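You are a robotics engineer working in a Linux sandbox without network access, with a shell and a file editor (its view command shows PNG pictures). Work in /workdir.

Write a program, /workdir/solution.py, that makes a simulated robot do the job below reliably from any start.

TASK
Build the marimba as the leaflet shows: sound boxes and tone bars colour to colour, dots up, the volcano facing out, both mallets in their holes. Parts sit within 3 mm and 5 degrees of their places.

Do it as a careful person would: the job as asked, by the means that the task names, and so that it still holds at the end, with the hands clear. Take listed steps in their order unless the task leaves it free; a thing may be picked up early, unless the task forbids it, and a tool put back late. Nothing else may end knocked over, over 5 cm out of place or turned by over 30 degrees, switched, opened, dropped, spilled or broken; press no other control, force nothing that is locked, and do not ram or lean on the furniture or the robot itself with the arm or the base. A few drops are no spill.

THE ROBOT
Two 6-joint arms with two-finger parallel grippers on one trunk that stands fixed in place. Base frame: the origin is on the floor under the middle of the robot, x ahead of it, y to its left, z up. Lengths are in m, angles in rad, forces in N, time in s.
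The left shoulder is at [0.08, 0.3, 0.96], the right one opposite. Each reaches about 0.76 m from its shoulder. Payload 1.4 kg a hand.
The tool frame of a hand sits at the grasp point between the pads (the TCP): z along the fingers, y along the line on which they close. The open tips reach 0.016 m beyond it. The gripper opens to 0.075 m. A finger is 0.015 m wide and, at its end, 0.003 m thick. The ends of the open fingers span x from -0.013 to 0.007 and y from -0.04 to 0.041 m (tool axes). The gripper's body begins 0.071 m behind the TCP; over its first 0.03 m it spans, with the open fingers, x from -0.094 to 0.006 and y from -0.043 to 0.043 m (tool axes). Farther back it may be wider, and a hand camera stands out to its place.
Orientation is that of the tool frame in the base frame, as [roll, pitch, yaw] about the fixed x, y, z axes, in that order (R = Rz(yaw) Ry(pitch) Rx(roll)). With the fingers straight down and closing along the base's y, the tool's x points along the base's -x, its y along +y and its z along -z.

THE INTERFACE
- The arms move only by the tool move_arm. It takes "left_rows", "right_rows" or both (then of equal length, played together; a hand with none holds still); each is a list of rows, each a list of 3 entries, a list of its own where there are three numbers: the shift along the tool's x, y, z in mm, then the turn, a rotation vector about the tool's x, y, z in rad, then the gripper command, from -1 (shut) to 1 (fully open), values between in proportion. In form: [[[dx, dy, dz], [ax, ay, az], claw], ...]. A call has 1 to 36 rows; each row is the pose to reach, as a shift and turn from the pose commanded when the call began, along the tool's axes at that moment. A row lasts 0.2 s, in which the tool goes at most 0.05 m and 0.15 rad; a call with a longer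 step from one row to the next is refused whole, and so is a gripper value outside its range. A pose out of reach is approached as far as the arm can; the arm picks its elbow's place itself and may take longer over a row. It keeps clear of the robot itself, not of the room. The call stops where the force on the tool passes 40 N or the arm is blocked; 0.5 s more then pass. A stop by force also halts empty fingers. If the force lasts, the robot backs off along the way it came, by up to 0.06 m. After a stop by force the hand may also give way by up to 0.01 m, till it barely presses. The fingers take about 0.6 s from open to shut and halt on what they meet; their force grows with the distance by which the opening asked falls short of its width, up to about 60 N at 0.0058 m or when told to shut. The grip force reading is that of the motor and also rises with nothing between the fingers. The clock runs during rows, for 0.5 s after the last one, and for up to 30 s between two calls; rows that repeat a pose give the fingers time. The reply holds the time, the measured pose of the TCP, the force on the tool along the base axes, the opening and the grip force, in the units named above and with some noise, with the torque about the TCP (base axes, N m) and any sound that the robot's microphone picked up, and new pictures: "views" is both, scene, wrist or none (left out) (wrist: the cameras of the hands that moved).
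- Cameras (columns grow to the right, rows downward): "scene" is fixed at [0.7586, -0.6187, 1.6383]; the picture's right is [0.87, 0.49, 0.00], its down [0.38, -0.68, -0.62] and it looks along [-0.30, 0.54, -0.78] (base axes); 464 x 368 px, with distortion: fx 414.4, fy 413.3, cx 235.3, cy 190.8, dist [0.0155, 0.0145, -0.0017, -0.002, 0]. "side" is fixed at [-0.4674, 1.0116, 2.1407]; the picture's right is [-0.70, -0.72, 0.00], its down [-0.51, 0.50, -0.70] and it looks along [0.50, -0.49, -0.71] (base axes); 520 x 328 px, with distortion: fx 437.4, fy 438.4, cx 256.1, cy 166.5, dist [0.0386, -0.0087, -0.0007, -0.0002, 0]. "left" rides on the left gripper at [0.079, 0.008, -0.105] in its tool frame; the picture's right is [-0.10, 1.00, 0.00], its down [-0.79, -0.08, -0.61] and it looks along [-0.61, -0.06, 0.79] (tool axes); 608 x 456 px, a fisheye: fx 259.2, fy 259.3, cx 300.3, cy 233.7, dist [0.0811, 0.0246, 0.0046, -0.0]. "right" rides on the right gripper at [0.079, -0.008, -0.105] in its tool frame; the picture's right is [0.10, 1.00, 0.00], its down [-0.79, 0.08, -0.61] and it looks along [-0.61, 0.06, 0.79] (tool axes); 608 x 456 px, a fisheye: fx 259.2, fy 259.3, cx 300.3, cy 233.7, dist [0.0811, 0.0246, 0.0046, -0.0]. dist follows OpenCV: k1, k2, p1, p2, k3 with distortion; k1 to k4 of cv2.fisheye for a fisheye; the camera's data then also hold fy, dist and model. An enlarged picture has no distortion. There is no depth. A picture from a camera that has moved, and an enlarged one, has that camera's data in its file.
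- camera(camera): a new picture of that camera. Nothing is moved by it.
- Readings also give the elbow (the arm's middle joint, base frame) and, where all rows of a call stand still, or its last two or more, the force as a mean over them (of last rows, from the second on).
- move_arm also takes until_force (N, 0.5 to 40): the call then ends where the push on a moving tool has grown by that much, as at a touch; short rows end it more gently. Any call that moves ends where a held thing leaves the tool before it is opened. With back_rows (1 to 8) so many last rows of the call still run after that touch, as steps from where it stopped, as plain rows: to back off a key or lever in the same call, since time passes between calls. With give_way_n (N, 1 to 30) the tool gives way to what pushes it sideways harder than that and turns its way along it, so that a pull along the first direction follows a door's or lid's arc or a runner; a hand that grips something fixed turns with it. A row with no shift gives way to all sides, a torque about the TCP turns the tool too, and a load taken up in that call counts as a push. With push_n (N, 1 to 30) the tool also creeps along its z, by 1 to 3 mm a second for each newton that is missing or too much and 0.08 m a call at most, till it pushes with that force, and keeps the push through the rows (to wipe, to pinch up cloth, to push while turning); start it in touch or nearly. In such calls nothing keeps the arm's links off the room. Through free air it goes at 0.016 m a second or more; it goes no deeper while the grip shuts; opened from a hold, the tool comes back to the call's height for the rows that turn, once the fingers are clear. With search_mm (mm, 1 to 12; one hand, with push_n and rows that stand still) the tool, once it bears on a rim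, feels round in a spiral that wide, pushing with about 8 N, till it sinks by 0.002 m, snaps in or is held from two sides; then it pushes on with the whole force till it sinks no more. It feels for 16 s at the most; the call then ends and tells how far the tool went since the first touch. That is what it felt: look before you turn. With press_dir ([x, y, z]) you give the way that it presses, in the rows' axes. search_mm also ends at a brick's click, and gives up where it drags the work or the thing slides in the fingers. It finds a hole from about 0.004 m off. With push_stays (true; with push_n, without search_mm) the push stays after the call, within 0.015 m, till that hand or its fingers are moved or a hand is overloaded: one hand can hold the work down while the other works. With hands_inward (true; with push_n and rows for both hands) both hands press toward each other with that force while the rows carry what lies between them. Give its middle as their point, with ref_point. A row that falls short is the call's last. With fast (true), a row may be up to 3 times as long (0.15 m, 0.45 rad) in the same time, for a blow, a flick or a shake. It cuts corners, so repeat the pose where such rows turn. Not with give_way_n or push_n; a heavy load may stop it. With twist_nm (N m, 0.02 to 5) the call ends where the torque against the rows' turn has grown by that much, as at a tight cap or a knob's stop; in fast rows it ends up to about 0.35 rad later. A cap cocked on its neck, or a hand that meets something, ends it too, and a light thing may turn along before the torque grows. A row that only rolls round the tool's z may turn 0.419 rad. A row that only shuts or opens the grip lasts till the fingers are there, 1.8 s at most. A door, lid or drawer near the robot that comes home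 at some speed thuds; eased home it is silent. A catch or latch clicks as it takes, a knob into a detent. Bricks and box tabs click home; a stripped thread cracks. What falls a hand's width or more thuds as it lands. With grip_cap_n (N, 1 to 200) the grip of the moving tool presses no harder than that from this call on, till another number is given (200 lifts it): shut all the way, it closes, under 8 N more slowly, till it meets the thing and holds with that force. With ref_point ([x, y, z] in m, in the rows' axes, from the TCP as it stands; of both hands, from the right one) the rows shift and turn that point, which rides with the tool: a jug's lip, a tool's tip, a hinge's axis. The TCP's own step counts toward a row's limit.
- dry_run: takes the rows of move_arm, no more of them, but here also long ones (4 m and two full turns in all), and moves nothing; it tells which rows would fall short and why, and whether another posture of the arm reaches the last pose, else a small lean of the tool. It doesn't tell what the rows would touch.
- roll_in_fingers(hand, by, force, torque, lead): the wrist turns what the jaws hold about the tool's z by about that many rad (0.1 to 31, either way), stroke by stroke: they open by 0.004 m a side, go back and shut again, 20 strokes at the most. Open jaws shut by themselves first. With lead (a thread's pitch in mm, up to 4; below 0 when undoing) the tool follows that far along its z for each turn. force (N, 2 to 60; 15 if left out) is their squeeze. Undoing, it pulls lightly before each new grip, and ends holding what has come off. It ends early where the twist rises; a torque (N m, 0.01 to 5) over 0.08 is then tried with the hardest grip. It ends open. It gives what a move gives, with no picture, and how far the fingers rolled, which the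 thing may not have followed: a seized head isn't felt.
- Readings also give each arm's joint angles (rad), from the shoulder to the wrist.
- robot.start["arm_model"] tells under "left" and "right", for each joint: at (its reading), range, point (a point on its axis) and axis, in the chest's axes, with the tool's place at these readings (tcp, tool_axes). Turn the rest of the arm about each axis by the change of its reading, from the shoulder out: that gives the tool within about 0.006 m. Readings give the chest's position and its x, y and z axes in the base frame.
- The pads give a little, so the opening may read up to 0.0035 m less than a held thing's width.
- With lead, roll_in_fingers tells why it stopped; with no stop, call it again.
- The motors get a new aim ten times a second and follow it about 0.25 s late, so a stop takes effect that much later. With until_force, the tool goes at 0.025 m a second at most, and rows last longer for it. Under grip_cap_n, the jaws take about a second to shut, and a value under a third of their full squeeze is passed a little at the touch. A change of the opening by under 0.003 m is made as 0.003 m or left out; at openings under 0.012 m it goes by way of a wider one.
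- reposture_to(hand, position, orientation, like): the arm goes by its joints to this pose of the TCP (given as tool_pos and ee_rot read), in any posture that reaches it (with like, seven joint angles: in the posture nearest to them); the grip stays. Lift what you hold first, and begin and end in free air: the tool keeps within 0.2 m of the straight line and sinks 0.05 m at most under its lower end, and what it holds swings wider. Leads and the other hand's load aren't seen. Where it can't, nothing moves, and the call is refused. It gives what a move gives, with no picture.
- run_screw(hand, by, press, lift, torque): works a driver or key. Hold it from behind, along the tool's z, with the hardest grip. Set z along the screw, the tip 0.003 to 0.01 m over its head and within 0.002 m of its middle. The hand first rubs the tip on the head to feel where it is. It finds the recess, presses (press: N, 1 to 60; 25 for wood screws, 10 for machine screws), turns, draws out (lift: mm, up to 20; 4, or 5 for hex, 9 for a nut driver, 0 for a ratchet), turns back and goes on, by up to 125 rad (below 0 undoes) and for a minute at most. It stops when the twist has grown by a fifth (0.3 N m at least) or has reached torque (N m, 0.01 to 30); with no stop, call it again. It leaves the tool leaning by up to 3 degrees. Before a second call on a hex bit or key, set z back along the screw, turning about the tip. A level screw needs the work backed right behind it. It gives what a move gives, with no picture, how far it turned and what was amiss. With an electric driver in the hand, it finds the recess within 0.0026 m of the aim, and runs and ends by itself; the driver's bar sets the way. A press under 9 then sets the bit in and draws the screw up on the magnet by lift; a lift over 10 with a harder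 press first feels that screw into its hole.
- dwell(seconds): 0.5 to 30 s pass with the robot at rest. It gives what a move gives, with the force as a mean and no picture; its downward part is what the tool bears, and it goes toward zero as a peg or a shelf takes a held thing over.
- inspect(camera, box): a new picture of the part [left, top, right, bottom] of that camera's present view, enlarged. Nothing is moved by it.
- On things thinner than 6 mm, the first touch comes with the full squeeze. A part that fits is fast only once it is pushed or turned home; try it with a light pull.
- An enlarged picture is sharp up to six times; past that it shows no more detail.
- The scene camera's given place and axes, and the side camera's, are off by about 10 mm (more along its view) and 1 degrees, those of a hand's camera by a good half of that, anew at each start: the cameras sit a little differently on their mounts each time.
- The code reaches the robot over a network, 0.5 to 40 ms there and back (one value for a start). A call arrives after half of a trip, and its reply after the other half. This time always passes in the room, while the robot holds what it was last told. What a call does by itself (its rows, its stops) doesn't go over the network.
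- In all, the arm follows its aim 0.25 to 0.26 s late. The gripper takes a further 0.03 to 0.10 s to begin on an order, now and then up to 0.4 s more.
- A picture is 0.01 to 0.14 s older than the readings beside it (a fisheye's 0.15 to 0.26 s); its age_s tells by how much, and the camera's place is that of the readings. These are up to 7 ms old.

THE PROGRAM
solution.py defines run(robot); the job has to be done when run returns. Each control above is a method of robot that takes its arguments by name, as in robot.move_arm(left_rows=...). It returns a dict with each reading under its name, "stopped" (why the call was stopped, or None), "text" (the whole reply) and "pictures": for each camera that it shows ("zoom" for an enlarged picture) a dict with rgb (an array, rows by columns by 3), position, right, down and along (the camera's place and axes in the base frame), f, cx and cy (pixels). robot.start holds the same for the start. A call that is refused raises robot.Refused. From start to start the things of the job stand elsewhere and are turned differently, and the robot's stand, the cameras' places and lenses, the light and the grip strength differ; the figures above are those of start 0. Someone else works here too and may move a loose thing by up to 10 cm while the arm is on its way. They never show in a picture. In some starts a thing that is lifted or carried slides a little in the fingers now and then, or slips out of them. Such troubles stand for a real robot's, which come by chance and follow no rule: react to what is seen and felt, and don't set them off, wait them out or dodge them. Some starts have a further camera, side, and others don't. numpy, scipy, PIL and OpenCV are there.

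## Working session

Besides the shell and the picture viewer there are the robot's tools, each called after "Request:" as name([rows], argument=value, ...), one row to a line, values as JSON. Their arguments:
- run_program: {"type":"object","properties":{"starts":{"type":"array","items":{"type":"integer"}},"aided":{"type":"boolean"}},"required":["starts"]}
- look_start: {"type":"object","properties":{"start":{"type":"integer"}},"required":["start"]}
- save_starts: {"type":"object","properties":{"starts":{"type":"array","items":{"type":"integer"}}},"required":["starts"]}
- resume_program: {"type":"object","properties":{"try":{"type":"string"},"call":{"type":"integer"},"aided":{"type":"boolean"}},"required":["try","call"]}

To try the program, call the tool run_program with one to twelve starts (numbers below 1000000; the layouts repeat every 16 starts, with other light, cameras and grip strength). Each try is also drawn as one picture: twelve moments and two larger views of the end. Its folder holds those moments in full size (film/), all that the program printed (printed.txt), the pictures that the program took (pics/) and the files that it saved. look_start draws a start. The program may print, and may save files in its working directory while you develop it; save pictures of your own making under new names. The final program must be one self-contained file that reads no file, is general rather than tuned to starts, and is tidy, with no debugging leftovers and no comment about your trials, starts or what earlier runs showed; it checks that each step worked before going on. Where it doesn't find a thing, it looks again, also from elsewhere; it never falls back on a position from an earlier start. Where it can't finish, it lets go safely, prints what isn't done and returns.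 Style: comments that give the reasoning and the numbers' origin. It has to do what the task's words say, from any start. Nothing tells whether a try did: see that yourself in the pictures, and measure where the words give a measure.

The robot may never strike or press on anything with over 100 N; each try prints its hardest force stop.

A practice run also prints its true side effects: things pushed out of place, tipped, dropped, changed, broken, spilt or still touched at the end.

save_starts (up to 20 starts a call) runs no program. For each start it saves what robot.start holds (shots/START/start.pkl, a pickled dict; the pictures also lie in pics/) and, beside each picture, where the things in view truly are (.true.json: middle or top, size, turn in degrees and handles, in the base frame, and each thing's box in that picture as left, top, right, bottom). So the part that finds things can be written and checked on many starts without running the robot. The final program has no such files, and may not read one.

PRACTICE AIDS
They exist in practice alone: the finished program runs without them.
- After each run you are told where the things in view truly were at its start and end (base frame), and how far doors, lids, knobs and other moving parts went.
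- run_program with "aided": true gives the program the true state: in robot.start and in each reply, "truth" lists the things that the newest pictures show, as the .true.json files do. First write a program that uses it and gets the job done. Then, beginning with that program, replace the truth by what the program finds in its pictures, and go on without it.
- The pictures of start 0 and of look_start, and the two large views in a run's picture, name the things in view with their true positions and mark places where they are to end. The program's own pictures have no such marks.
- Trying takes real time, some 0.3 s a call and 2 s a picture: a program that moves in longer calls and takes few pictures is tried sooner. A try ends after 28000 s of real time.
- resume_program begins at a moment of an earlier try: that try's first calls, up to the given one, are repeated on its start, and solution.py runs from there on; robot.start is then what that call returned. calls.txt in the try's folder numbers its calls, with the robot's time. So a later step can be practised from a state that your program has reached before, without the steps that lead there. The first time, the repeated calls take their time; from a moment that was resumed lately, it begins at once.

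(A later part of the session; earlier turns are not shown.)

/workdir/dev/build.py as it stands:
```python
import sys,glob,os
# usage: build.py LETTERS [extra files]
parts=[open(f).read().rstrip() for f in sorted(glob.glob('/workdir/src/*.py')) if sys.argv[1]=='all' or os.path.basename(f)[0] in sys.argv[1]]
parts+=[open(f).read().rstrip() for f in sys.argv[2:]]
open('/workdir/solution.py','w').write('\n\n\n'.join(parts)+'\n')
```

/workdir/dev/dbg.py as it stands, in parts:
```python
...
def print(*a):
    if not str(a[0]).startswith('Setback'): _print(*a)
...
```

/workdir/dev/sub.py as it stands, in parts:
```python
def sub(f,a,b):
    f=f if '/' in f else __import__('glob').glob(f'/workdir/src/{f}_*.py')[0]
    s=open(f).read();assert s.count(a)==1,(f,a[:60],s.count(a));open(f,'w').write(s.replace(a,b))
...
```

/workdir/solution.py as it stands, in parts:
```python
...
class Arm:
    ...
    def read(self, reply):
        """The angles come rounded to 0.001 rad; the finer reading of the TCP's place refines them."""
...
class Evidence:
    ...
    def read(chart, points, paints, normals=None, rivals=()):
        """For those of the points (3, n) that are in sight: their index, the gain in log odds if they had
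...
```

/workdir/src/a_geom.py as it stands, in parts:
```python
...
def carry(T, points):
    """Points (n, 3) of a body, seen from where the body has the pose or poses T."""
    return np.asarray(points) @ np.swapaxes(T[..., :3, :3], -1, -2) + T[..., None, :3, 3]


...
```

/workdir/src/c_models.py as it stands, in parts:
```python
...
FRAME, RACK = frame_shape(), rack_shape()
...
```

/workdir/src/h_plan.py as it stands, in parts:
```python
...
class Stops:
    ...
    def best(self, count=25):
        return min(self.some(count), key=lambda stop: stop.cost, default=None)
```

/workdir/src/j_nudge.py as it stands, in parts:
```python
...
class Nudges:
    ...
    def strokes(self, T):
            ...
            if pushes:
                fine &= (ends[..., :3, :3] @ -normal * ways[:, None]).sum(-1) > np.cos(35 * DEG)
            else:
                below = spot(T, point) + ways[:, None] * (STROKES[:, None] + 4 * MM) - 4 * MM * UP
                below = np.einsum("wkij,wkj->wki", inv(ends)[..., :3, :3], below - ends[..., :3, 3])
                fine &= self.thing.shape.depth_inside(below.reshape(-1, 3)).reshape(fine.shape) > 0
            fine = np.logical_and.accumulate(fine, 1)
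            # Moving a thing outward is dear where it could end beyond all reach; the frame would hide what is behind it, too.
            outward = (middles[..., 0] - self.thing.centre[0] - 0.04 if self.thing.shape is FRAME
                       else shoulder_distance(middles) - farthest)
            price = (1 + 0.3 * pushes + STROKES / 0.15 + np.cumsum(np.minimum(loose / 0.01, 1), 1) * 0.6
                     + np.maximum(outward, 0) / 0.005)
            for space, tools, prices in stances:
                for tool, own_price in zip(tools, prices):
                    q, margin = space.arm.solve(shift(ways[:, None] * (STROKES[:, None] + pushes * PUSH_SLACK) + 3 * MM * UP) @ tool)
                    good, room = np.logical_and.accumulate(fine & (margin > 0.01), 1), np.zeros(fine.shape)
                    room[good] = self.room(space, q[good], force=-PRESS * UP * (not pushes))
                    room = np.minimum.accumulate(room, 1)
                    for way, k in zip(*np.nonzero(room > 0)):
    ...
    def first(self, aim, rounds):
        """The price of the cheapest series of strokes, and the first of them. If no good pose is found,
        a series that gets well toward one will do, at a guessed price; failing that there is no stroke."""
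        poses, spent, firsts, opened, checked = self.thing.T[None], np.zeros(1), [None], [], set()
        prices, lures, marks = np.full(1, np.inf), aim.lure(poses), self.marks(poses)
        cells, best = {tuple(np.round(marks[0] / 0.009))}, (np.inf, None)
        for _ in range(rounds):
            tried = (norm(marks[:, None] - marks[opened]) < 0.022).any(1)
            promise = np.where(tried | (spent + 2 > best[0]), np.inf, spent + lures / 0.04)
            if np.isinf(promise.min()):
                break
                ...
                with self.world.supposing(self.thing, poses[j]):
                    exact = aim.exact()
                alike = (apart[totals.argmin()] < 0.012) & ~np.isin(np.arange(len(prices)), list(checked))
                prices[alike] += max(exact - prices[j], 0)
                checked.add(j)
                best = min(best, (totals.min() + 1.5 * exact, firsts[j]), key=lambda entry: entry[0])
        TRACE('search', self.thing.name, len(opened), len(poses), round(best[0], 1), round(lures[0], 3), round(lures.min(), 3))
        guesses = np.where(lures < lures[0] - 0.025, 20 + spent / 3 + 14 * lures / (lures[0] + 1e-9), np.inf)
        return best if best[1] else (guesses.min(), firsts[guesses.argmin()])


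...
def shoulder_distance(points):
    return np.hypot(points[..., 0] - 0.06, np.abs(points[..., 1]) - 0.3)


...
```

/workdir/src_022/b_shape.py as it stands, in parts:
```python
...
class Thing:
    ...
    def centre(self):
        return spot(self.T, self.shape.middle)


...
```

```bash
sleep 45; cat /tmp/k1.txt | cut -c1-900; ps aux | grep kinsim | head -3
```

```text
L14 seated 19 228s sim 946s .| yellowB R6.5 H p0.4 | ASIDE blueB | greenB L5.9 H p0.9 [13.3] [13.3,32.0,32.1,8.4,inf] | push rack L(26,-0) | orangeB R4.7 H p0.6 | tealB R4.3 H p0.3 .[32.6] [28.6] [32.6,10.4,12.0,inf,14.0] | RAKE secondM L1.7 [2.8] | push* purpleB L(1,68) [inf] lay | BACK .[28.6] [20.4,inf,inf,inf,20.0] | push frame R(83,24) | pinkB R6.5 H H p0.6 ........[inf] [inf,17.3,inf,29.7] | RAKE secondM L1.7 [9.6] | push* pinkb L(-17,127) [4.3] | push* pinkb L(-52,2) lay | BACK ...
agent    25429  0.0  0.0   4320  2684 ?        S    06:34   0:00 grep kinsim
```

```bash
cd /workdir; PYTHONPATH=dev python - <<'E'
from sub import *
sub('j','''            outward = (middles[..., 0] - self.thing.centre[0] - 0.04 if self.thing.shape is FRAME
                       else shoulder_distance(middles) - farthest)
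''','''            outward = (carry(ends - self.thing.T, FRAME.hull)[..., 0].max(-1) - 0.055 if self.thing.shape is FRAME
                       else shoulder_distance(middles) - farthest)
''')
sub('j','''        return best if best[1] else (guesses.min(), firsts[guesses.argmin()])''','''        return min(best, (guesses.min(), firsts[guesses.argmin()]), key=lambda entry: entry[0])''')
sub('j','''and the first of them. If no good pose is found,
        a series''','''and the first of them. If no good pose is found at a fair
        price, a series''')
E
grep -n "def carry" -A4 src/a_geom.py; cd dev; export OMP_NUM_THREADS=1; V=1 timeout 200 python kinsim.py 14 | cut -c1-200 | grep -v "^[0-9]*s \(H\|p[0-9]\)"; cat /tmp/k1.txt | cut -c1-900
```

```text
67:def carry(T, points):
68-    """Points (n, 3) of a body, seen from where the body has the pose or poses T."""
69-    return np.asarray(points) @ np.swapaxes(T[..., :3, :3], -1, -2) + T[..., None, :3, 3]
70-
71-
1s | redB L0.7
2s | yellowB R6.5
4s | ASIDE blueB
4s | greenB L5.9
55s [13.3] [13.3,32.0,32.1,8.4,inf] | push rack L(26,-0)
56s | orangeB R4.7
58s | tealB R4.3
59s | blueB L2.4
109s [32.6] [28.6] [32.6,10.4,12.0,inf,14.0] | RAKE secondM L1.7
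110s [2.8] | push* purpleB L(1,68)
110s [inf] lay | BACK
110s | purpleB L2.5
166s [28.6] [20.4,inf,inf,inf,19.8] | push frame L(68,-1)
167s | pinkB R4.1
167s | panel L0.5
168s | redb L0.7
169s | orangeb R3.0
170s | yellowb L0.9
170s | greenb R3.0
172s | tealb L1.0
173s | blueb R3.7
174s | purpleb R2.9
L14 seated 19 228s sim 946s .| yellowB R6.5 H p0.4 | ASIDE blueB | greenB L5.9 H p0.9 [13.3] [13.3,32.0,32.1,8.4,inf] | push rack L(26,-0) | orangeB R4.7 H p0.6 | tealB R4.3 H p0.3 .[32.6] [28.6] [32.6,10.4,12.0,inf,14.0] | RAKE secondM L1.7 [2.8] | push* purpleB L(1,68) [inf] lay | BACK .[28.6] [20.4,inf,inf,inf,20.0] | push frame R(83,24) | pinkB R6.5 H H p0.6 ........[inf] [inf,17.3,inf,29.7] | RAKE secondM L1.7 [9.6] | push* pinkb L(-17,127) [4.3] | push* pinkb L(-52,2) lay | BACK ...
403 MB
L4 seated 19 72s sim 1009s | redB R5.1 H p1.7 | orangeB L5.1 H p1.0 | yellowB L6.4 H H p0.4 [inf] [inf,17.2,inf,29.1] | RAKE secondM L1.7 [9.4] | push* greenB L(-67,109) [5.7] | push* greenB L(-4,-16) lay | BACK | greenB L5.8 H H p0.4 | tealB R5.8 H p0.7 ..[10.4] | drag purpleB L(2,-128) [6.1] | drag purpleB R(2,-86) | purpleB R4.6 p1.9 [10.6] | push stand L(65,-110) .[32.5] | push stand L(12,51) [33.0] | push stand L(-24,-29) [30.4] | push stand L(2,86) [12.8] | push stand L(-37,8) [7.9] | push stand L(-36,-37) ....| tealb L3.3 p2.1 .....
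403 MB
L11 seated 19 55s sim 859s | redB R5.7 H p0.4 .| yellowB R4.7 H p0.7 .| tealB R4.9 H H p1.0 | blueB R5.9 H p0.9 ..[12.1] [11.9,13.2,inf,inf] | push stand L(45,51) | panel L4.0 H p0.6 [11.5] | push stand L(-14,-67) ...[3.7] | push redb L(-49,-17) .......
403 MB
L12 seated 19 59s sim 834s ...[inf] [inf,13.7,18.6,29.5] | RAKE firstM L1.7 [6.1] | push* orangeB L(-23,103) [3.3] | push* orangeB L(4,52) lay | BACK .| tealB L4.6 H p0.6 .| purpleB L4.8 H p0.3 .| panel L6.1 H H p0.6 ..........
```

```bash
cd /workdir; python dev/build.py all dev/dbg.py; python -c "
import ast;ast.parse(open('/workdir/solution.py').read())"; python -m pyflakes solution.py 2>&1 | head
```

```text
python3.13: No module named pyflakes
```

Request:
run_program(starts=[80,81,84,86,87,89,91,92,93,94])

```text
start 80: the program ran to its end; ended at 2411 s after 1433 calls; force stops 0; side effects: none; picture: runs/023_start80/film.png
truly, at the start (base frame, m): marimba frame middle [0.568, 0.109, 0.82], turned -90.0 degrees; red sound box middle [0.442, 0.026, 0.754], turned -82.0 degrees; red dotted tone bar middle [0.632, 0.498, 0.746], turned -11.0 degrees; orange sound box middle [0.445, 0.205, 0.758], turned -176.0 degrees; orange dotted tone bar middle [0.48, -0.294, 0.746], turned 5.0 degrees; yellow sound box middle [0.441, -0.065, 0.77], turned -86.0 degrees; yellow dotted tone bar middle [0.329, 0.492, 0.746], turned -3.0 degrees; green sound box middle [0.375, 0.285, 0.797], turned -90.0 degrees; green dotted tone bar middle [0.425, -0.272, 0.746], turned -1.0 degrees; teal sound box middle [0.707, 0.22, 0.754], turned -13.0 degrees; teal dotted tone bar middle [0.48, 0.519, 0.746], turned 7.0 degrees; blue sound box middle [0.633, -0.202, 0.754], turned 55.0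 degrees; blue dotted tone bar middle [0.539, -0.33, 0.746], turned 178.0 degrees; purple sound box middle [0.319, 0.344, 0.754], turned -98.0 degrees; purple dotted tone bar middle [0.367, -0.362, 0.746], turned 0.0 degrees; pink sound box middle [0.375, 0.085, 0.783], turned -90.0 degrees
truly, at the end (base frame, m): marimba frame middle [0.54, -0.06, 0.82], turned -87.0 degrees; red sound box middle [0.535, 0.112, 0.818], turned -87.0 degrees; red dotted tone bar middle [0.533, 0.112, 0.89], turned -87.0 degrees; orange sound box middle [0.537, 0.066, 0.821], turned -87.0 degrees; orange dotted tone bar middle [0.535, 0.065, 0.89], turned -87.0 degrees; yellow sound box middle [0.539, 0.021, 0.825], turned -87.0 degrees; yellow dotted tone bar middle [0.539, 0.02, 0.89], turned -87.0 degrees; green sound box middle [0.541, -0.025, 0.828], turned 93.0 degrees; green dotted tone bar middle [0.539, -0.027, 0.89], turned -87.0 degrees; teal sound box middle [0.543, -0.072, 0.832], turned -87.0 degrees; teal dotted tone bar middle [0.543, -0.072, 0.89], turned -87.0 degrees; blue sound box middle [0.545, -0.117, 0.835], turned 93.0 degrees; blue dotted tone bar middle [0.544, -0.118, 0.89], turned 93.0 degrees; purple sound box middle [0.548, -0.163, 0.839], turned -87.0 degrees; purple dotted tone bar middle [0.547, -0.164, 0.89], turned 93.0 degrees; pink sound box middle [0.55, -0.209, 0.842], turned -87.0 degrees
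The marimba is built.
1433 calls, real 4332s, in robot 3361s, cpu 619s, 405MB

start 81: the program ran to its end; ended at 1740 s after 1094 calls; force stops 0; side effects: none; picture: runs/023_start81/film.png
truly, at the start (base frame, m): marimba frame middle [0.468, -0.041, 0.82], turned -90.0 degrees; red sound box middle [0.36, -0.104, 0.768], turned -67.0 degrees; red dotted tone bar middle [0.455, 0.32, 0.746], turned -178.0 degrees; orange sound box middle [0.275, 0.035, 0.804], turned -90.0 degrees; orange dotted tone bar middle [0.395, -0.403, 0.746], turned 9.0 degrees; yellow sound box middle [0.338, -0.274, 0.754], turned 74.0 degrees; yellow dotted tone bar middle [0.253, 0.359, 0.746], turned 0.0 degrees; green sound box middle [0.211, 0.163, 0.758], turned 0.0 degrees; green dotted tone bar middle [0.3, -0.443, 0.746], turned 170.0 degrees; teal sound box middle [0.383, 0.301, 0.754], turned -121.0 degrees; teal dotted tone bar middle [0.656, 0.076, 0.746], turned 156.0 degrees; blue sound box middle [0.633, -0.076, 0.754], turned 173.0 degrees; blue dotted tone bar middle [0.532, -0.408, 0.746], turned -114.0 degrees; purple sound box middle [0.216, -0.044, 0.779], turned -116.0 degrees; purple dotted tone bar middle [0.229, -0.466, 0.746], turned 4.0 degrees; pink sound box middle [0.345, -0.043, 0.754], turned 42.0 degrees
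truly, at the end (base frame, m): marimba frame middle [0.459, -0.161, 0.82], turned -93.0 degrees; red sound box middle [0.47, 0.011, 0.818], turned 87.0 degrees; red dotted tone bar middle [0.469, 0.011, 0.89], turned -93.0 degrees; orange sound box middle [0.467, -0.035, 0.821], turned 87.0 degrees; orange dotted tone bar middle [0.468, -0.035, 0.89], turned 88.0 degrees; yellow sound box middle [0.465, -0.082, 0.825], turned 87.0 degrees; yellow dotted tone bar middle [0.465, -0.08, 0.89], turned 87.0 degrees; green sound box middle [0.463, -0.127, 0.828], turned 87.0 degrees; green dotted tone bar middle [0.463, -0.126, 0.89], turned -93.0 degrees; teal sound box middle [0.462, -0.173, 0.832], turned -93.0 degrees; teal dotted tone bar middle [0.46, -0.174, 0.89], turned 87.0 degrees; blue sound box middle [0.458, -0.22, 0.835], turned -93.0 degrees; blue dotted tone bar middle [0.459, -0.218, 0.89], turned -93.0 degrees; purple sound box middle [0.457, -0.265, 0.839], turned 87.0 degrees; purple dotted tone bar middle [0.456, -0.264, 0.89], turned 87.0 degrees; pink sound box middle [0.455, -0.311, 0.842], turned 87.0 degrees
The marimba is built.
1094 calls, real 3317s, in robot 2420s, cpu 500s, 425MB

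start 84: the program ran to its end; ended at 2102 s after 1306 calls; force stops 0; side effects: none; picture: runs/023_start84/film.png
truly, at the start (base frame, m): marimba frame middle [0.568, 0.059, 0.82], turned -90.0 degrees; red sound box middle [0.613, -0.23, 0.754], turned -154.0 degrees; red dotted tone bar middle [0.559, 0.437, 0.746], turned -5.0 degrees; orange sound box middle [0.308, 0.299, 0.754], turned -122.0 degrees; orange dotted tone bar middle [0.489, -0.36, 0.746], turned 8.0 degrees; yellow sound box middle [0.311, -0.106, 0.754], turned 104.0 degrees; yellow dotted tone bar middle [0.354, 0.458, 0.746], turned 1.0 degrees; green sound box middle [0.795, 0.25, 0.754], turned -139.0 degrees; green dotted tone bar middle [0.416, -0.329, 0.746], turned -5.0 degrees; teal sound box middle [0.31, 0.135, 0.754], turned -105.0 degrees; teal dotted tone bar middle [0.489, 0.424, 0.746], turned -3.0 degrees; blue sound box middle [0.3, 0.013, 0.754], turned 76.0 degrees; blue dotted tone bar middle [0.624, -0.325, 0.746], turned -80.0 degrees; purple sound box middle [0.439, 0.037, 0.754], turned -87.0 degrees; purple dotted tone bar middle [0.353, -0.354, 0.746], turned -173.0 degrees; pink sound box middle [0.375, 0.035, 0.783], turned -90.0 degrees
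truly, at the end (base frame, m): marimba frame middle [0.568, 0.059, 0.82], turned -90.0 degrees; red sound box middle [0.57, 0.23, 0.818], turned -90.0 degrees; red dotted tone bar middle [0.569, 0.231, 0.89], turned -90.0 degrees; orange sound box middle [0.57, 0.184, 0.821], turned 92.0 degrees; orange dotted tone bar middle [0.569, 0.185, 0.89], turned -90.0 degrees; yellow sound box middle [0.57, 0.139, 0.825], turned 90.0 degrees; yellow dotted tone bar middle [0.569, 0.14, 0.89], turned -90.0 degrees; green sound box middle [0.57, 0.093, 0.828], turned 90.0 degrees; green dotted tone bar middle [0.57, 0.094, 0.89], turned 90.0 degrees; teal sound box middle [0.57, 0.046, 0.832], turned 90.0 degrees; teal dotted tone bar middle [0.569, 0.047, 0.89], turned 90.0 degrees; blue sound box middle [0.57, 0.001, 0.835], turned 90.0 degrees; blue dotted tone bar middle [0.569, 0.001, 0.89], turned -90.0 degrees; purple sound box middle [0.57, -0.045, 0.839], turned 89.0 degrees; purple dotted tone bar middle [0.57, -0.045, 0.89], turned -90.0 degrees; pink sound box middle [0.569, -0.091, 0.842], turned -90.0 degrees
The marimba is built.
1306 calls, real 3580s, in robot 3043s, cpu 275s, 405MB

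start 86: the program ran to its end; ended at 1625 s after 1106 calls; force stops 1, the hardest at 40 N; side effects: none; picture: runs/023_start86/film.png
truly, at the start (base frame, m): marimba frame middle [0.518, -0.041, 0.82], turned -90.0 degrees; red sound box middle [0.325, -0.115, 0.808], turned -90.0 degrees; red dotted tone bar middle [0.525, 0.357, 0.746], turned 21.0 degrees; orange sound box middle [0.325, 0.035, 0.804], turned -90.0 degrees; orange dotted tone bar middle [0.425, -0.403, 0.746], turned 3.0 degrees; yellow sound box middle [0.399, -0.189, 0.754], turned -96.0 degrees; yellow dotted tone bar middle [0.31, 0.381, 0.746], turned 0.0 degrees; green sound box middle [0.325, 0.135, 0.797], turned -90.0 degrees; green dotted tone bar middle [0.362, -0.418, 0.746], turned -3.0 degrees; teal sound box middle [0.679, -0.107, 0.754], turned 149.0 degrees; teal dotted tone bar middle [0.433, 0.364, 0.746], turned 6.0 degrees; blue sound box middle [0.391, 0.026, 0.754], turned -85.0 degrees; blue dotted tone bar middle [0.572, -0.508, 0.746], turned -161.0 degrees; purple sound box middle [0.254, 0.137, 0.754], turned -101.0 degrees; purple dotted tone bar middle [0.289, -0.379, 0.746], turned -9.0 degrees; pink sound box middle [0.325, -0.065, 0.783], turned -90.0 degrees
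truly, at the end (base frame, m): marimba frame middle [0.518, -0.041, 0.82], turned -90.0 degrees; red sound box middle [0.519, 0.13, 0.818], turned -90.0 degrees; red dotted tone bar middle [0.52, 0.131, 0.89], turned 90.0 degrees; orange sound box middle [0.519, 0.085, 0.821], turned -90.0 degrees; orange dotted tone bar middle [0.519, 0.084, 0.89], turned -90.0 degrees; yellow sound box middle [0.519, 0.039, 0.825], turned 90.0 degrees; yellow dotted tone bar middle [0.52, 0.04, 0.89], turned -90.0 degrees; green sound box middle [0.52, -0.006, 0.828], turned -91.0 degrees; green dotted tone bar middle [0.519, -0.008, 0.89], turned 90.0 degrees; teal sound box middle [0.519, -0.053, 0.832], turned 90.0 degrees; teal dotted tone bar middle [0.519, -0.052, 0.89], turned 90.0 degrees; blue sound box middle [0.52, -0.1, 0.835], turned 90.0 degrees; blue dotted tone bar middle [0.519, -0.1, 0.89], turned -90.0 degrees; purple sound box middle [0.52, -0.145, 0.839], turned 90.0 degrees; purple dotted tone bar middle [0.519, -0.146, 0.89], turned -90.0 degrees; pink sound box middle [0.52, -0.191, 0.842], turned -90.0 degrees
The marimba is built.
1106 calls, real 3070s, in robot 2377s, cpu 353s, 505MB

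start 87: the program ran to its end; ended at 1704 s after 1213 calls; force stops 0; side effects: none; picture: runs/023_start87/film.png
truly, at the start (base frame, m): marimba frame middle [0.418, 0.009, 0.82], turned -90.0 degrees; red sound box middle [0.339, -0.261, 0.754], turned -48.0 degrees; red dotted tone bar middle [0.408, 0.37, 0.746], turned -1.0 degrees; orange sound box middle [0.216, 0.071, 0.804], turned -90.0 degrees; orange dotted tone bar middle [0.391, -0.477, 0.746], turned 29.0 degrees; yellow sound box middle [0.304, -0.096, 0.768], turned -76.0 degrees; yellow dotted tone bar middle [0.255, 0.413, 0.746], turned 1.0 degrees; green sound box middle [0.29, 0.241, 0.754], turned -90.0 degrees; green dotted tone bar middle [0.286, -0.344, 0.746], turned 14.0 degrees; teal sound box middle [0.287, -0.014, 0.754], turned -59.0 degrees; teal dotted tone bar middle [0.672, 0.114, 0.746], turned -4.0 degrees; blue sound box middle [0.216, -0.129, 0.79], turned -90.0 degrees; blue dotted tone bar middle [0.478, -0.3, 0.746], turned -125.0 degrees; purple sound box middle [0.334, 0.325, 0.754], turned -38.0 degrees; purple dotted tone bar middle [0.199, -0.358, 0.746], turned 14.0 degrees; pink sound box middle [0.216, -0.029, 0.783], turned -90.0 degrees
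truly, at the end (base frame, m): marimba frame middle [0.418, 0.009, 0.82], turned -90.0 degrees; red sound box middle [0.42, 0.18, 0.818], turned 89.0 degrees; red dotted tone bar middle [0.421, 0.18, 0.89], turned -90.0 degrees; orange sound box middle [0.421, 0.134, 0.821], turned -90.0 degrees; orange dotted tone bar middle [0.421, 0.134, 0.89], turned 90.0 degrees; yellow sound box middle [0.42, 0.089, 0.825], turned -90.0 degrees; yellow dotted tone bar middle [0.419, 0.089, 0.89], turned -90.0 degrees; green sound box middle [0.42, 0.042, 0.828], turned -90.0 degrees; green dotted tone bar middle [0.421, 0.042, 0.89], turned 90.0 degrees; teal sound box middle [0.421, -0.003, 0.832], turned 90.0 degrees; teal dotted tone bar middle [0.419, -0.003, 0.89], turned 90.0 degrees; blue sound box middle [0.42, -0.05, 0.835], turned -90.0 degrees; blue dotted tone bar middle [0.421, -0.05, 0.89], turned -90.0 degrees; purple sound box middle [0.42, -0.094, 0.839], turned 90.0 degrees; purple dotted tone bar middle [0.42, -0.095, 0.89], turned 89.0 degrees; pink sound box middle [0.421, -0.141, 0.842], turned -90.0 degrees
The marimba is built.
1213 calls, real 3145s, in robot 2575s, cpu 272s, 458MB

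start 89: the program ran to its end; ended at 1811 s after 1061 calls; force stops 0; side effects: none; picture: runs/023_start89/film.png
truly, at the start (base frame, m): marimba frame middle [0.518, -0.041, 0.82], turned -90.0 degrees; red sound box middle [0.403, -0.202, 0.754], turned 82.0 degrees; red dotted tone bar middle [0.487, 0.316, 0.746], turned 0.0 degrees; orange sound box middle [0.245, -0.026, 0.754], turned -86.0 degrees; orange dotted tone bar middle [0.427, -0.386, 0.746], turned -4.0 degrees; yellow sound box middle [0.539, -0.494, 0.754], turned -95.0 degrees; yellow dotted tone bar middle [0.289, 0.332, 0.746], turned -5.0 degrees; green sound box middle [0.263, -0.182, 0.754], turned 88.0 degrees; green dotted tone bar middle [0.358, -0.381, 0.746], turned 3.0 degrees; teal sound box middle [0.412, 0.011, 0.754], turned 135.0 degrees; teal dotted tone bar middle [0.435, 0.35, 0.746], turned -3.0 degrees; blue sound box middle [0.642, -0.128, 0.754], turned -61.0 degrees; blue dotted tone bar middle [0.572, -0.345, 0.746], turned -51.0 degrees; purple sound box middle [0.266, 0.193, 0.754], turned 100.0 degrees; purple dotted tone bar middle [0.299, -0.376, 0.746], turned -3.0 degrees; pink sound box middle [0.386, 0.163, 0.754], turned 82.0 degrees
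truly, at the end (base frame, m): marimba frame middle [0.495, -0.038, 0.82], turned -107.0 degrees; red sound box middle [0.549, 0.126, 0.818], turned 73.0 degrees; red dotted tone bar middle [0.547, 0.126, 0.89], turned 72.0 degrees; orange sound box middle [0.535, 0.081, 0.821], turned 73.0 degrees; orange dotted tone bar middle [0.534, 0.081, 0.89], turned 73.0 degrees; yellow sound box middle [0.52, 0.038, 0.825], turned 73.0 degrees; yellow dotted tone bar middle [0.52, 0.037, 0.89], turned -107.0 degrees; green sound box middle [0.507, -0.006, 0.828], turned -107.0 degrees; green dotted tone bar middle [0.507, -0.007, 0.89], turned -107.0 degrees; teal sound box middle [0.494, -0.049, 0.832], turned 73.0 degrees; teal dotted tone bar middle [0.493, -0.05, 0.89], turned -107.0 degrees; blue sound box middle [0.479, -0.094, 0.835], turned 73.0 degrees; blue dotted tone bar middle [0.479, -0.095, 0.89], turned -107.0 degrees; purple sound box middle [0.467, -0.137, 0.839], turned -107.0 degrees; purple dotted tone bar middle [0.465, -0.139, 0.89], turned -107.0 degrees; pink sound box middle [0.453, -0.182, 0.842], turned 73.0 degrees
The marimba is built.
1061 calls, real 3264s, in robot 2485s, cpu 437s, 451MB

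start 91: the program ran to its end; ended at 2021 s after 1203 calls; force stops 0; side effects: none; picture: runs/023_start91/film.png
truly, at the start (base frame, m): marimba frame middle [0.594, 0.041, 0.82], turned -93.0 degrees; red sound box middle [0.313, 0.112, 0.754], turned -91.0 degrees; red dotted tone bar middle [0.575, 0.427, 0.746], turned 19.0 degrees; orange sound box middle [0.448, 0.162, 0.773], turned 179.0 degrees; orange dotted tone bar middle [0.558, -0.436, 0.746], turned -37.0 degrees; yellow sound box middle [0.347, -0.215, 0.754], turned 6.0 degrees; yellow dotted tone bar middle [0.371, 0.489, 0.746], turned -3.0 degrees; green sound box middle [0.446, 0.225, 0.754], turned 75.0 degrees; green dotted tone bar middle [0.437, -0.321, 0.746], turned -10.0 degrees; teal sound box middle [0.435, -0.165, 0.754], turned -75.0 degrees; teal dotted tone bar middle [0.495, 0.435, 0.746], turned 3.0 degrees; blue sound box middle [0.447, -0.064, 0.764], turned 74.0 degrees; blue dotted tone bar middle [0.606, -0.281, 0.746], turned 129.0 degrees; purple sound box middle [0.376, 0.185, 0.787], turned -90.0 degrees; purple dotted tone bar middle [0.348, -0.384, 0.746], turned -159.0 degrees; pink sound box middle [0.441, 0.016, 0.754], turned -98.0 degrees
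truly, at the end (base frame, m): marimba frame middle [0.609, -0.035, 0.82], turned -88.0 degrees; red sound box middle [0.603, 0.137, 0.818], turned -86.0 degrees; red dotted tone bar middle [0.603, 0.137, 0.89], turned 93.0 degrees; orange sound box middle [0.605, 0.091, 0.821], turned 93.0 degrees; orange dotted tone bar middle [0.604, 0.091, 0.89], turned 93.0 degrees; yellow sound box middle [0.608, 0.045, 0.825], turned -88.0 degrees; yellow dotted tone bar middle [0.606, 0.046, 0.89], turned -88.0 degrees; green sound box middle [0.609, 0.0, 0.828], turned -88.0 degrees; green dotted tone bar middle [0.608, 0.0, 0.89], turned 92.0 degrees; teal sound box middle [0.611, -0.046, 0.832], turned 92.0 degrees; teal dotted tone bar middle [0.61, -0.046, 0.89], turned 92.0 degrees; blue sound box middle [0.613, -0.092, 0.835], turned -88.0 degrees; blue dotted tone bar middle [0.612, -0.092, 0.89], turned 92.0 degrees; purple sound box middle [0.615, -0.138, 0.839], turned -88.0 degrees; purple dotted tone bar middle [0.614, -0.138, 0.89], turned -88.0 degrees; pink sound box middle [0.617, -0.185, 0.842], turned -88.0 degrees
The marimba is built.
1203 calls, real 3459s, in robot 2908s, cpu 285s, 390MB

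start 92: the program ran to its end; ended at 1528 s after 983 calls; force stops 0; side effects: none; picture: runs/023_start92/film.png
truly, at the start (base frame, m): marimba frame middle [0.518, -0.041, 0.82], turned -90.0 degrees; red sound box middle [0.268, -0.134, 0.754], turned 106.0 degrees; red dotted tone bar middle [0.476, 0.323, 0.746], turned 175.0 degrees; orange sound box middle [0.681, 0.11, 0.754], turned 22.0 degrees; orange dotted tone bar middle [0.43, -0.393, 0.746], turned -1.0 degrees; yellow sound box middle [0.571, -0.341, 0.754], turned -53.0 degrees; yellow dotted tone bar middle [0.287, 0.297, 0.746], turned 6.0 degrees; green sound box middle [0.27, 0.115, 0.754], turned -104.0 degrees; green dotted tone bar middle [0.365, -0.402, 0.746], turned -5.0 degrees; teal sound box middle [0.258, -0.284, 0.754], turned -85.0 degrees; teal dotted tone bar middle [0.418, 0.394, 0.746], turned 179.0 degrees; blue sound box middle [0.507, -0.363, 0.754], turned 152.0 degrees; blue dotted tone bar middle [0.587, -0.5, 0.746], turned -168.0 degrees; purple sound box middle [0.382, 0.214, 0.754], turned -31.0 degrees; purple dotted tone bar middle [0.293, -0.444, 0.746], turned 11.0 degrees; pink sound box middle [0.337, -0.075, 0.783], turned -93.0 degrees
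truly, at the end (base frame, m): marimba frame middle [0.518, -0.041, 0.82], turned -90.0 degrees; red sound box middle [0.52, 0.131, 0.818], turned 90.0 degrees; red dotted tone bar middle [0.52, 0.132, 0.89], turned -90.0 degrees; orange sound box middle [0.52, 0.084, 0.821], turned 91.0 degrees; orange dotted tone bar middle [0.519, 0.086, 0.89], turned 90.0 degrees; yellow sound box middle [0.52, 0.038, 0.825], turned 90.0 degrees; yellow dotted tone bar middle [0.519, 0.039, 0.89], turned 90.0 degrees; green sound box middle [0.52, -0.007, 0.828], turned 90.0 degrees; green dotted tone bar middle [0.519, -0.007, 0.89], turned 90.0 degrees; teal sound box middle [0.52, -0.053, 0.832], turned -90.0 degrees; teal dotted tone bar middle [0.52, -0.054, 0.89], turned 90.0 degrees; blue sound box middle [0.52, -0.1, 0.835], turned 90.0 degrees; blue dotted tone bar middle [0.52, -0.099, 0.89], turned -90.0 degrees; purple sound box middle [0.52, -0.145, 0.839], turned -90.0 degrees; purple dotted tone bar middle [0.519, -0.145, 0.89], turned 90.0 degrees; pink sound box middle [0.52, -0.191, 0.842], turned -90.0 degrees
The marimba is built.
983 calls, real 2726s, in robot 2249s, cpu 236s, 433MB

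start 93: the program ran to its end; ended at 2282 s after 1430 calls; force stops 0; side effects: mar mallet2 is still touched; picture: runs/023_start93/film.png
truly, at the start (base frame, m): marimba frame middle [0.618, 0.009, 0.82], turned -90.0 degrees; red sound box middle [0.425, -0.065, 0.808], turned -90.0 degrees; red dotted tone bar middle [0.621, 0.376, 0.746], turned -4.0 degrees; orange sound box middle [0.364, -0.047, 0.758], turned 7.0 degrees; orange dotted tone bar middle [0.537, -0.408, 0.746], turned 0.0 degrees; yellow sound box middle [0.425, -0.165, 0.801], turned -90.0 degrees; yellow dotted tone bar middle [0.399, 0.409, 0.746], turned -178.0 degrees; green sound box middle [0.542, 0.3, 0.754], turned -127.0 degrees; green dotted tone bar middle [0.472, -0.392, 0.746], turned 8.0 degrees; teal sound box middle [0.482, -0.235, 0.758], turned 168.0 degrees; teal dotted tone bar middle [0.56, 0.457, 0.746], turned -172.0 degrees; blue sound box middle [0.487, 0.004, 0.754], turned 90.0 degrees; blue dotted tone bar middle [0.661, -0.456, 0.746], turned -162.0 degrees; purple sound box middle [0.776, 0.086, 0.754], turned -89.0 degrees; purple dotted tone bar middle [0.39, -0.355, 0.746], turned 170.0 degrees; pink sound box middle [0.499, -0.095, 0.754], turned -51.0 degrees
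truly, at the end (base frame, m): marimba frame middle [0.618, -0.21, 0.82], turned -78.0 degrees; red sound box middle [0.586, -0.041, 0.818], turned -78.0 degrees; red dotted tone bar middle [0.584, -0.042, 0.89], turned 102.0 degrees; orange sound box middle [0.594, -0.085, 0.821], turned 102.0 degrees; orange dotted tone bar middle [0.593, -0.087, 0.89], turned -78.0 degrees; yellow sound box middle [0.604, -0.131, 0.825], turned -78.0 degrees; yellow dotted tone bar middle [0.603, -0.131, 0.89], turned 102.0 degrees; green sound box middle [0.612, -0.176, 0.828], turned 102.0 degrees; green dotted tone bar middle [0.612, -0.176, 0.89], turned 102.0 degrees; teal sound box middle [0.622, -0.221, 0.832], turned -78.0 degrees; teal dotted tone bar middle [0.621, -0.221, 0.89], turned -78.0 degrees; blue sound box middle [0.631, -0.266, 0.835], turned -78.0 degrees; blue dotted tone bar middle [0.631, -0.266, 0.89], turned -79.0 degrees; purple sound box middle [0.641, -0.311, 0.839], turned 101.0 degrees; purple dotted tone bar middle [0.64, -0.311, 0.89], turned 102.0 degrees; pink sound box middle [0.649, -0.356, 0.842], turned -78.0 degrees
CAPPED, seated 17
1430 calls, real 4503s, in robot 3079s, cpu 1007s, 366MB

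start 94: the program ran to its end; ended at 1800 s after 1087 calls; force stops 0; side effects: none; picture: runs/023_start94/film.png
truly, at the start (base frame, m): marimba frame middle [0.468, 0.009, 0.82], turned -90.0 degrees; red sound box middle [0.275, -0.065, 0.808], turned -90.0 degrees; red dotted tone bar middle [0.448, 0.385, 0.746], turned 177.0 degrees; orange sound box middle [0.219, 0.182, 0.759], turned -4.0 degrees; orange dotted tone bar middle [0.38, -0.406, 0.746], turned -7.0 degrees; yellow sound box middle [0.337, 0.076, 0.768], turned 103.0 degrees; yellow dotted tone bar middle [0.32, 0.455, 0.746], turned -8.0 degrees; green sound box middle [0.345, -0.085, 0.754], turned -91.0 degrees; green dotted tone bar middle [0.316, -0.381, 0.746], turned 3.0 degrees; teal sound box middle [0.214, 0.042, 0.754], turned -99.0 degrees; teal dotted tone bar middle [0.38, 0.382, 0.746], turned -1.0 degrees; blue sound box middle [0.275, -0.115, 0.79], turned -90.0 degrees; blue dotted tone bar middle [0.523, -0.327, 0.746], turned 19.0 degrees; purple sound box middle [0.345, 0.232, 0.765], turned -11.0 degrees; purple dotted tone bar middle [0.237, -0.38, 0.746], turned -154.0 degrees; pink sound box middle [0.339, 0.026, 0.754], turned -69.0 degrees
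truly, at the end (base frame, m): marimba frame middle [0.468, 0.009, 0.82], turned -90.0 degrees; red sound box middle [0.469, 0.18, 0.818], turned -90.0 degrees; red dotted tone bar middle [0.469, 0.182, 0.89], turned -90.0 degrees; orange sound box middle [0.469, 0.134, 0.821], turned -90.0 degrees; orange dotted tone bar middle [0.469, 0.135, 0.89], turned 90.0 degrees; yellow sound box middle [0.47, 0.089, 0.825], turned 90.0 degrees; yellow dotted tone bar middle [0.469, 0.089, 0.89], turned -90.0 degrees; green sound box middle [0.47, 0.043, 0.828], turned -90.0 degrees; green dotted tone bar middle [0.47, 0.043, 0.89], turned 90.0 degrees; teal sound box middle [0.469, -0.003, 0.832], turned 90.0 degrees; teal dotted tone bar middle [0.469, -0.003, 0.89], turned -90.0 degrees; blue sound box middle [0.47, -0.048, 0.835], turned -90.0 degrees; blue dotted tone bar middle [0.47, -0.048, 0.89], turned -90.0 degrees; purple sound box middle [0.469, -0.094, 0.839], turned -90.0 degrees; purple dotted tone bar middle [0.47, -0.096, 0.89], turned -90.0 degrees; pink sound box middle [0.471, -0.141, 0.842], turned 91.0 degrees
The marimba is built.
1087 calls, real 3152s, in robot 2393s, cpu 386s, 428MB
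```

```bash
cd /workdir; for d in runs/023_*; do echo $d $(grep END $d/log.txt | sed -E 's/\| [a-zA-Z]+ [LR][0-4]\.[0-9]h* (H )*p[01]\.[0-9] ?/./g' | cut -c1-1100); done; grep -H SETBACK runs/023_*/log.txt | cut -c10-140
```

```text
runs/023_start80 [1433 t2411 r4332] END | yellowB R4.3h !62 | yellowB R6.3h H p0.2 | redB L7.3hh !130 .| drag redB L(-1,-86) | redB L5.8hh H H p0.4 | drag orangeB L(1,86) | drag orangeB L(1,68) !308 | drag orangeB L(0,38) | push rack L(-1,-106) | drag orangeB L(3,128) !382 | drag orangeB L(2,128) | drag orangeB L(0,38) | push rack L(-49,18) | orangeB R4.3h !448 | push frame L(38,-0) !468 | push frame L(38,2) | orangeB R8.3h !514 .| blueB R2.6h !582 ...| push frame L(-39,-77) | push frame L(-55,-116) !787 | push frame L(-45,-96) .| push rack R(31,101) | RAKE secondM L1.7 | push* stand L(-67,12) lay | BACK | panel L6.1hh H H p0.7 | push stand L(67,-13) ...| push redb L(-84,17) .......
runs/023_start81 [1094 t1740 r3317] END | redB R7.3hh H H p0.9 ..| push rack L(36,12) | greenB L5.8h !253 | greenB L5.4h H p0.3 ..| push blueB R(-20,-126) | push blueB R(-16,-127) .| push rack R(-23,11) | drag pinkB R(-13,-105) | push rack R(-52,6) .........| push frame L(-4,-128) | push tealb L(-60,61) | push tealb L(-83,22) ...
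runs/023_start84 [1306 t2102 r3580] END .| orangeB L5.3h H p1.1 | yellowB R5.8h H p0.5 | RAKE secondM L1.7 | push* greenB L(-69,108) | push* greenB L(-47,-23) | push* greenB L(-0,16) lay | BACK | greenB L6.0hh H H p0.4 | tealB R5.7h H p1.0 ..| drag purpleB L(3,-128) | purpleB L5.9h H p0.8 !594 H H p0.7 | push stand L(45,27) | push stand L(38,36) | panel L5.3h !706 | panel L6.9h !734 | panel L7.7h !757 | push stand L(-22,-14) !785 | panel L2.4 H !806 H !816 H !824 H !832 H !840 H !848 H !856 H !873 p1.5 | push stand L(-41,-32) ..........
runs/023_start86 [1106 t1625 r3070] END ..!107 p1.9 | yellowB R5.3h !143 | yellowB L5.3h H p0.7 .| purpleB R5.1 p2.0 .| RAKE secondM R1.7 | push* tealB R(-47,-119) | push* blueB R(9,106) | push* blueB R(22,14) lay | BACK | tealB R5.7h !409 | tealB R7.2h !413 | tealB R8.4h !415 | tealB R9.5hh !418 | tealB R9.1hh !422 | drag tealB R(-0,-106) | drag tealB R(-0,-38) !461 .!497 p2.0 | push rack L(-49,-18) | drag blueB L(-50,14) .| push stand L(-6,-25) !638 | push stand L(-51,-7) .| push stand L(51,12) .| orangeb R1.4 !751 .........
runs/023_start87 [1213 t1704 r3145] END .......| drag tealB R(1,-128) ...!478 .| orangeb R1.1 !529 ....!843 p1.6 | purpleb R3.5h !935 ..| push tealb L(4,68) | push tealb L(-63,-25) .!1068 | push tealb L(-16,127) ...
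runs/023_start89 [1061 t1811 r3264] END ...| greenB R6.1h H p0.5 | purpleB L6.0hh H H p1.1 | pinkB L7.0hh !344 | pinkB L8.6hh !363 | drag pinkB L(0,38) | pinkB L6.4hh H H p1.2 | push frame L(38,-0) | tealB L3.9h H !482 H p0.4 | push frame R(-67,10) !549 | push frame R(-67,10) !579 | push frame R(-85,13) | drag blueB R(-1,-128) | blueB R5.9h H p0.6 ...........
runs/023_start91 [1203 t2021 r3459] END | redB R5.9h H p0.4 ....| blueB R5.9h !285 | blueB R6.0h H p0.9 ..| push stand L(45,51) | push stand L(-21,-16) .| push stand L(-4,-52) | push stand L(4,26) ...| push redb L(-29,-24) .......| push frame L(-4,-86) ..!1079 p1.7 !1140 H H p0.4
runs/023_start92 [983 t1528 r2726] END .!71 H H p0.4 ..| RAKE firstM L1.7 | push* orangeB L(-22,104) | push* orangeB L(-32,41) lay | BACK | orangeB L5.0h H p0.7 ....| panel L6.1hh H H p0.2 ..........
runs/023_start93 [1430 t2282 r4503] END .....| drag pinkB R(-0,-106) | drag pinkB R(0,-86) | pinkB R5.1hh H H p1.2 | push blueB R(2,-128) | blueB R5.9h H p0.8 | push frame L(-44,-120) | push frame L(-34,-123) | RAKE secondM L1.7 | push* purpleB L(14,85) lay | BACK !582 !591 | RAKE secondM L1.7 lay | BACK !632 | RAKE secondM L1.7 | push* purpleB L(3,86) | push* purpleB L(-55,66) | push* purpleB L(-70,-107) lay | BACK | push purpleB L(-12,-10) !760 | push purpleB L(-12,-10) | drag purpleB L(-98,-41) | push purpleB L(-39,-35) | drag purpleB L(-128,0) .| push stand L(-3,-86) | push stand L(68,-6) | panel L6.3h H !960 p2.4 | push stand L(-20,32) | push stand L(-42,30) ...| push redb L(-50,-15) ....| push blueb R(-32,-20) | push blueb R(-119,-46) | blueb R8.9hh H H p0.4 | firstM R2.0
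runs/023_start94 [1087 t1800 r3152] END .| yellowB R6.7hh H H p0.4 | ASIDE blueB | greenB L5.0h !166 | greenB L6.2h !177 | greenB L5.4h H p1.1 | push rack R(36,13) | orangeB R3.7h !289 ...| drag purpleB L(4,52) .| drag pinkB L(-9,-128) | push rack R(-52,4) | drag pinkB R(-19,-18) .........| push pinkb L(8,37) !910 | push pinkb L(8,37) | push pinkb L(7,68) | push pinkb L(-26,-0) ...
start80/log.txt:[62 t123 r346] SETBACK the fingers don't get round the yellow box
start80/log.txt:[130 t252 r521] SETBACK from close by the red box lies otherwise
start80/log.txt:[308 t517 r962] SETBACK the orange box hardly moved
start80/log.txt:[382 t653 r1191] SETBACK the orange box hardly moved
start80/log.txt:[448 t777 r1403] SETBACK from close by the orange box lies otherwise
start80/log.txt:[468 t833 r1526] SETBACK the frame hardly moved
start80/log.txt:[514 t946 r1761] SETBACK the jaws don't hold the orange box as planned
start80/log.txt:[582 t1077 r1975] SETBACK the blue box isn't where it should be
start80/log.txt:[787 t1424 r2613] SETBACK the frame hardly moved
start81/log.txt:[253 t455 r895] SETBACK from close by the green box lies otherwise
start84/log.txt:[594 t912 r1654] SETBACK the purple box can't be put in as it lies in the hand
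start84/log.txt:[706 t1079 r1936] SETBACK the fingers don't get round the panel
start84/log.txt:[734 t1140 r2009] SETBACK the fingers don't get round the panel
start84/log.txt:[757 t1194 r2066] SETBACK the fingers don't get round the panel
start84/log.txt:[785 t1246 r2127] SETBACK the stand hardly moved
start84/log.txt:[806 t1290 r2188] SETBACK the jaws don't hold the panel as planned
start84/log.txt:[816 t1313 r2226] SETBACK from close by the panel lies otherwise
start84/log.txt:[824 t1335 r2263] SETBACK from close by the panel lies otherwise
start84/log.txt:[832 t1357 r2298] SETBACK from close by the panel lies otherwise
start84/log.txt:[840 t1380 r2334] SETBACK from close by the panel lies otherwise
start84/log.txt:[848 t1402 r2380] SETBACK from close by the panel lies otherwise
start84/log.txt:[856 t1424 r2431] SETBACK from close by the panel lies otherwise
start84/log.txt:[873 t1459 r2496] SETBACK the jaws don't hold the panel as planned
start86/log.txt:[107 t171 r453] SETBACK the left arm has met something
start86/log.txt:[143 t224 r527] SETBACK the fingers don't get round the yellow box
start86/log.txt:[409 t617 r1207] SETBACK the right arm was stopped: stopped in row 28 (right hand): the force on the tool passed it
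start86/log.txt:[413 t622 r1213] SETBACK from close by the teal box lies otherwise
start86/log.txt:[415 t624 r1217] SETBACK from close by the teal box lies otherwise
start86/log.txt:[418 t630 r1223] SETBACK the right arm was stopped: stopped in row 11 (right hand): the arm was blocked (upper arm 
start86/log.txt:[422 t638 r1230] SETBACK the right arm has met something
start86/log.txt:[461 t684 r1306] SETBACK the teal box isn't where it should be
start86/log.txt:[497 t760 r1414] SETBACK the left arm has met something
start86/log.txt:[638 t971 r1912] SETBACK the stand hardly moved
start86/log.txt:[751 t1109 r2133] SETBACK the right arm was stopped: stopped in row 5 (right hand): the held thing left the tool; t
start87/log.txt:[478 t742 r1334] SETBACK the left arm was stopped: stopped in row 6 (left hand): the held thing left the tool; the 
start87/log.txt:[529 t817 r1441] SETBACK the fingers don't get round the orange bar
start87/log.txt:[843 t1163 r2183] SETBACK the blue bar won't go in
start87/log.txt:[935 t1253 r2411] SETBACK the fingers don't get round the purple bar
start87/log.txt:[1068 t1459 r2757] SETBACK the left arm was stopped: stopped in row 6 (left hand): the held thing left the tool; th
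start89/log.txt:[344 t562 r1034] SETBACK a finger has landed on or beside the pink box
start89/log.txt:[363 t605 r1084] SETBACK a finger has landed on or beside the pink box
start89/log.txt:[482 t845 r1505] SETBACK the right hand can't get at the teal box
start89/log.txt:[549 t962 r1771] SETBACK the frame isn't where it should be
start89/log.txt:[579 t1041 r1936] SETBACK the frame hardly moved
start91/log.txt:[285 t490 r913] SETBACK the jaws don't hold the blue box as planned
start91/log.txt:[1079 t1821 r3115] SETBACK the first mallet won't go in
start91/log.txt:[1140 t1882 r3268] SETBACK the first mallet won't go in
start92/log.txt:[71 t137 r362] SETBACK the red box can't be put in as it lies in the hand
start93/log.txt:[582 t931 r1760] SETBACK the purple box can't be reached
start93/log.txt:[591 t976 r1875] SETBACK the purple box can't be reached
start93/log.txt:[632 t1086 r2182] SETBACK the purple box can't be reached
start93/log.txt:[760 t1292 r2631] SETBACK the purple box hardly moved
start93/log.txt:[960 t1598 r3384] SETBACK the panel has slid in the fingers
start94/log.txt:[166 t316 r645] SETBACK from close by the green box lies otherwise
start94/log.txt:[177 t334 r661] SETBACK a finger has landed on or beside the green box
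start94/log.txt:[289 t546 r987] SETBACK from close by the orange box lies otherwise
start94/log.txt:[910 t1518 r2714] SETBACK the pink bar hardly moved
```

```bash
cd /workdir/dev; export OMP_NUM_THREADS=1; cat pv.py; python pv.py 023_start80 023_start81 023_start84 023_start86 023_start87 023_start89 023_start91 023_start92 023_start94
```

```text
"outer face of the fitted panel, and the mallets, in the last looks of some runs"
from rl import *
rows=[]
for run in sys.argv[1:]:
    L=looks_of(run);best=[(-1,None),(-1,None)]
    for n in L[-14:]:
        things,views=look_at(run,n);F=things['frame'].T;sc=list(things.values())
        for v in views:
            for k,(pts,nor) in enumerate(((carry(F@SEATS['panel'],grid(np.linspace(-.06,.06,7),[-.0045],np.linspace(-.02,.02,4))),-F[:3,1]),(carry(F,grid([.222+.006],[-.032,.032],np.linspace(.12,.19,8))),None))):
                px,d=v.project(pts);s=pts-v.eye;seen=v.holds(px)&(d>0)&(trace(v.eye,unit(s),sc+v.riders+v.others)[0]>norm(s)-(.003 if k==0 else .02))
                w=seen.mean()**2*(max(-unit(s).mean(0)@nor,0) if k==0 else norm(unit(s).mean(0)[:2]))*min(v.f/d.mean(),2500)
                if w>best[k][0]: best[k]=(w,(v,F))
    ims=[]
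    for k,(w,(v,F)) in enumerate(best):
        if k==0:
            g=grid(np.linspace(.045,-.045,120),[-.004],np.linspace(-.1,.1,260))[:,::-1];px=v.project(carry(F@SEATS['panel'],g))[0].reshape(120,260,2);ims.append(lookup(v.raw,px)[:,:,::-1])
        else:
            px=v.project(carry(F,grid([.2,.245],[-.06,.06],[.09,.235])))[0];c=(px.min(0)+px.max(0))/2;h=np.ptp(px,axis=0).max()/2
            ims.append(lookup(v.raw,(c+grid(np.linspace(-h,h,120),np.linspace(-h,h,120))[:,::-1]).reshape(120,120,2))[:,:,::-1])
    im=np.ascontiguousarray(np.hstack(ims));cv2.putText(im,run[-2:],(2,14),0,.5,(0,255,255),1);rows.append(im)
while len(rows)%3: rows.append(0*rows[0])
cv2.imwrite('/workdir/v/s.png',np.vstack([np.hstack(rows[k:k+3]) for k in range(0,len(rows),3)]))
```

View /workdir/v/s.png

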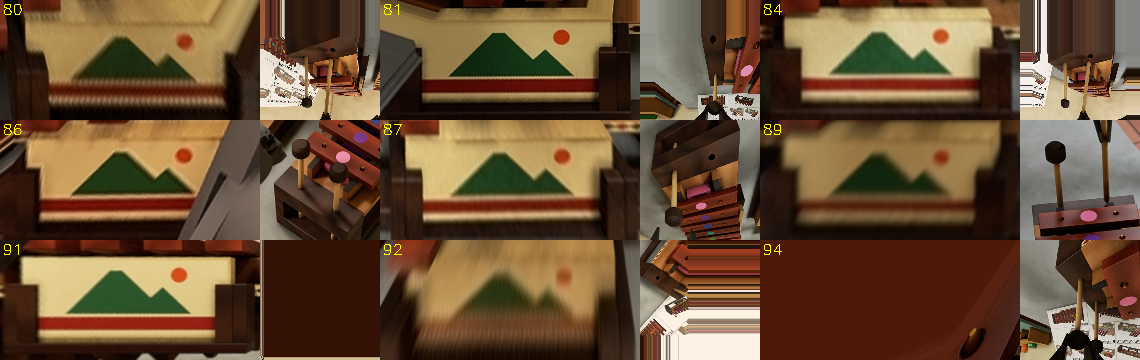

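```bash
cd /workdir; python - <<'E'
import cv2,glob,numpy as np
im=cv2.imread('runs/023_start94/film.png');print(im.shape)
cv2.imwrite('v/m.png',cv2.resize(im,None,fx=.6,fy=.6,interpolation=cv2.INTER_AREA))
E
```

```text
(1000, 1280, 3)
```

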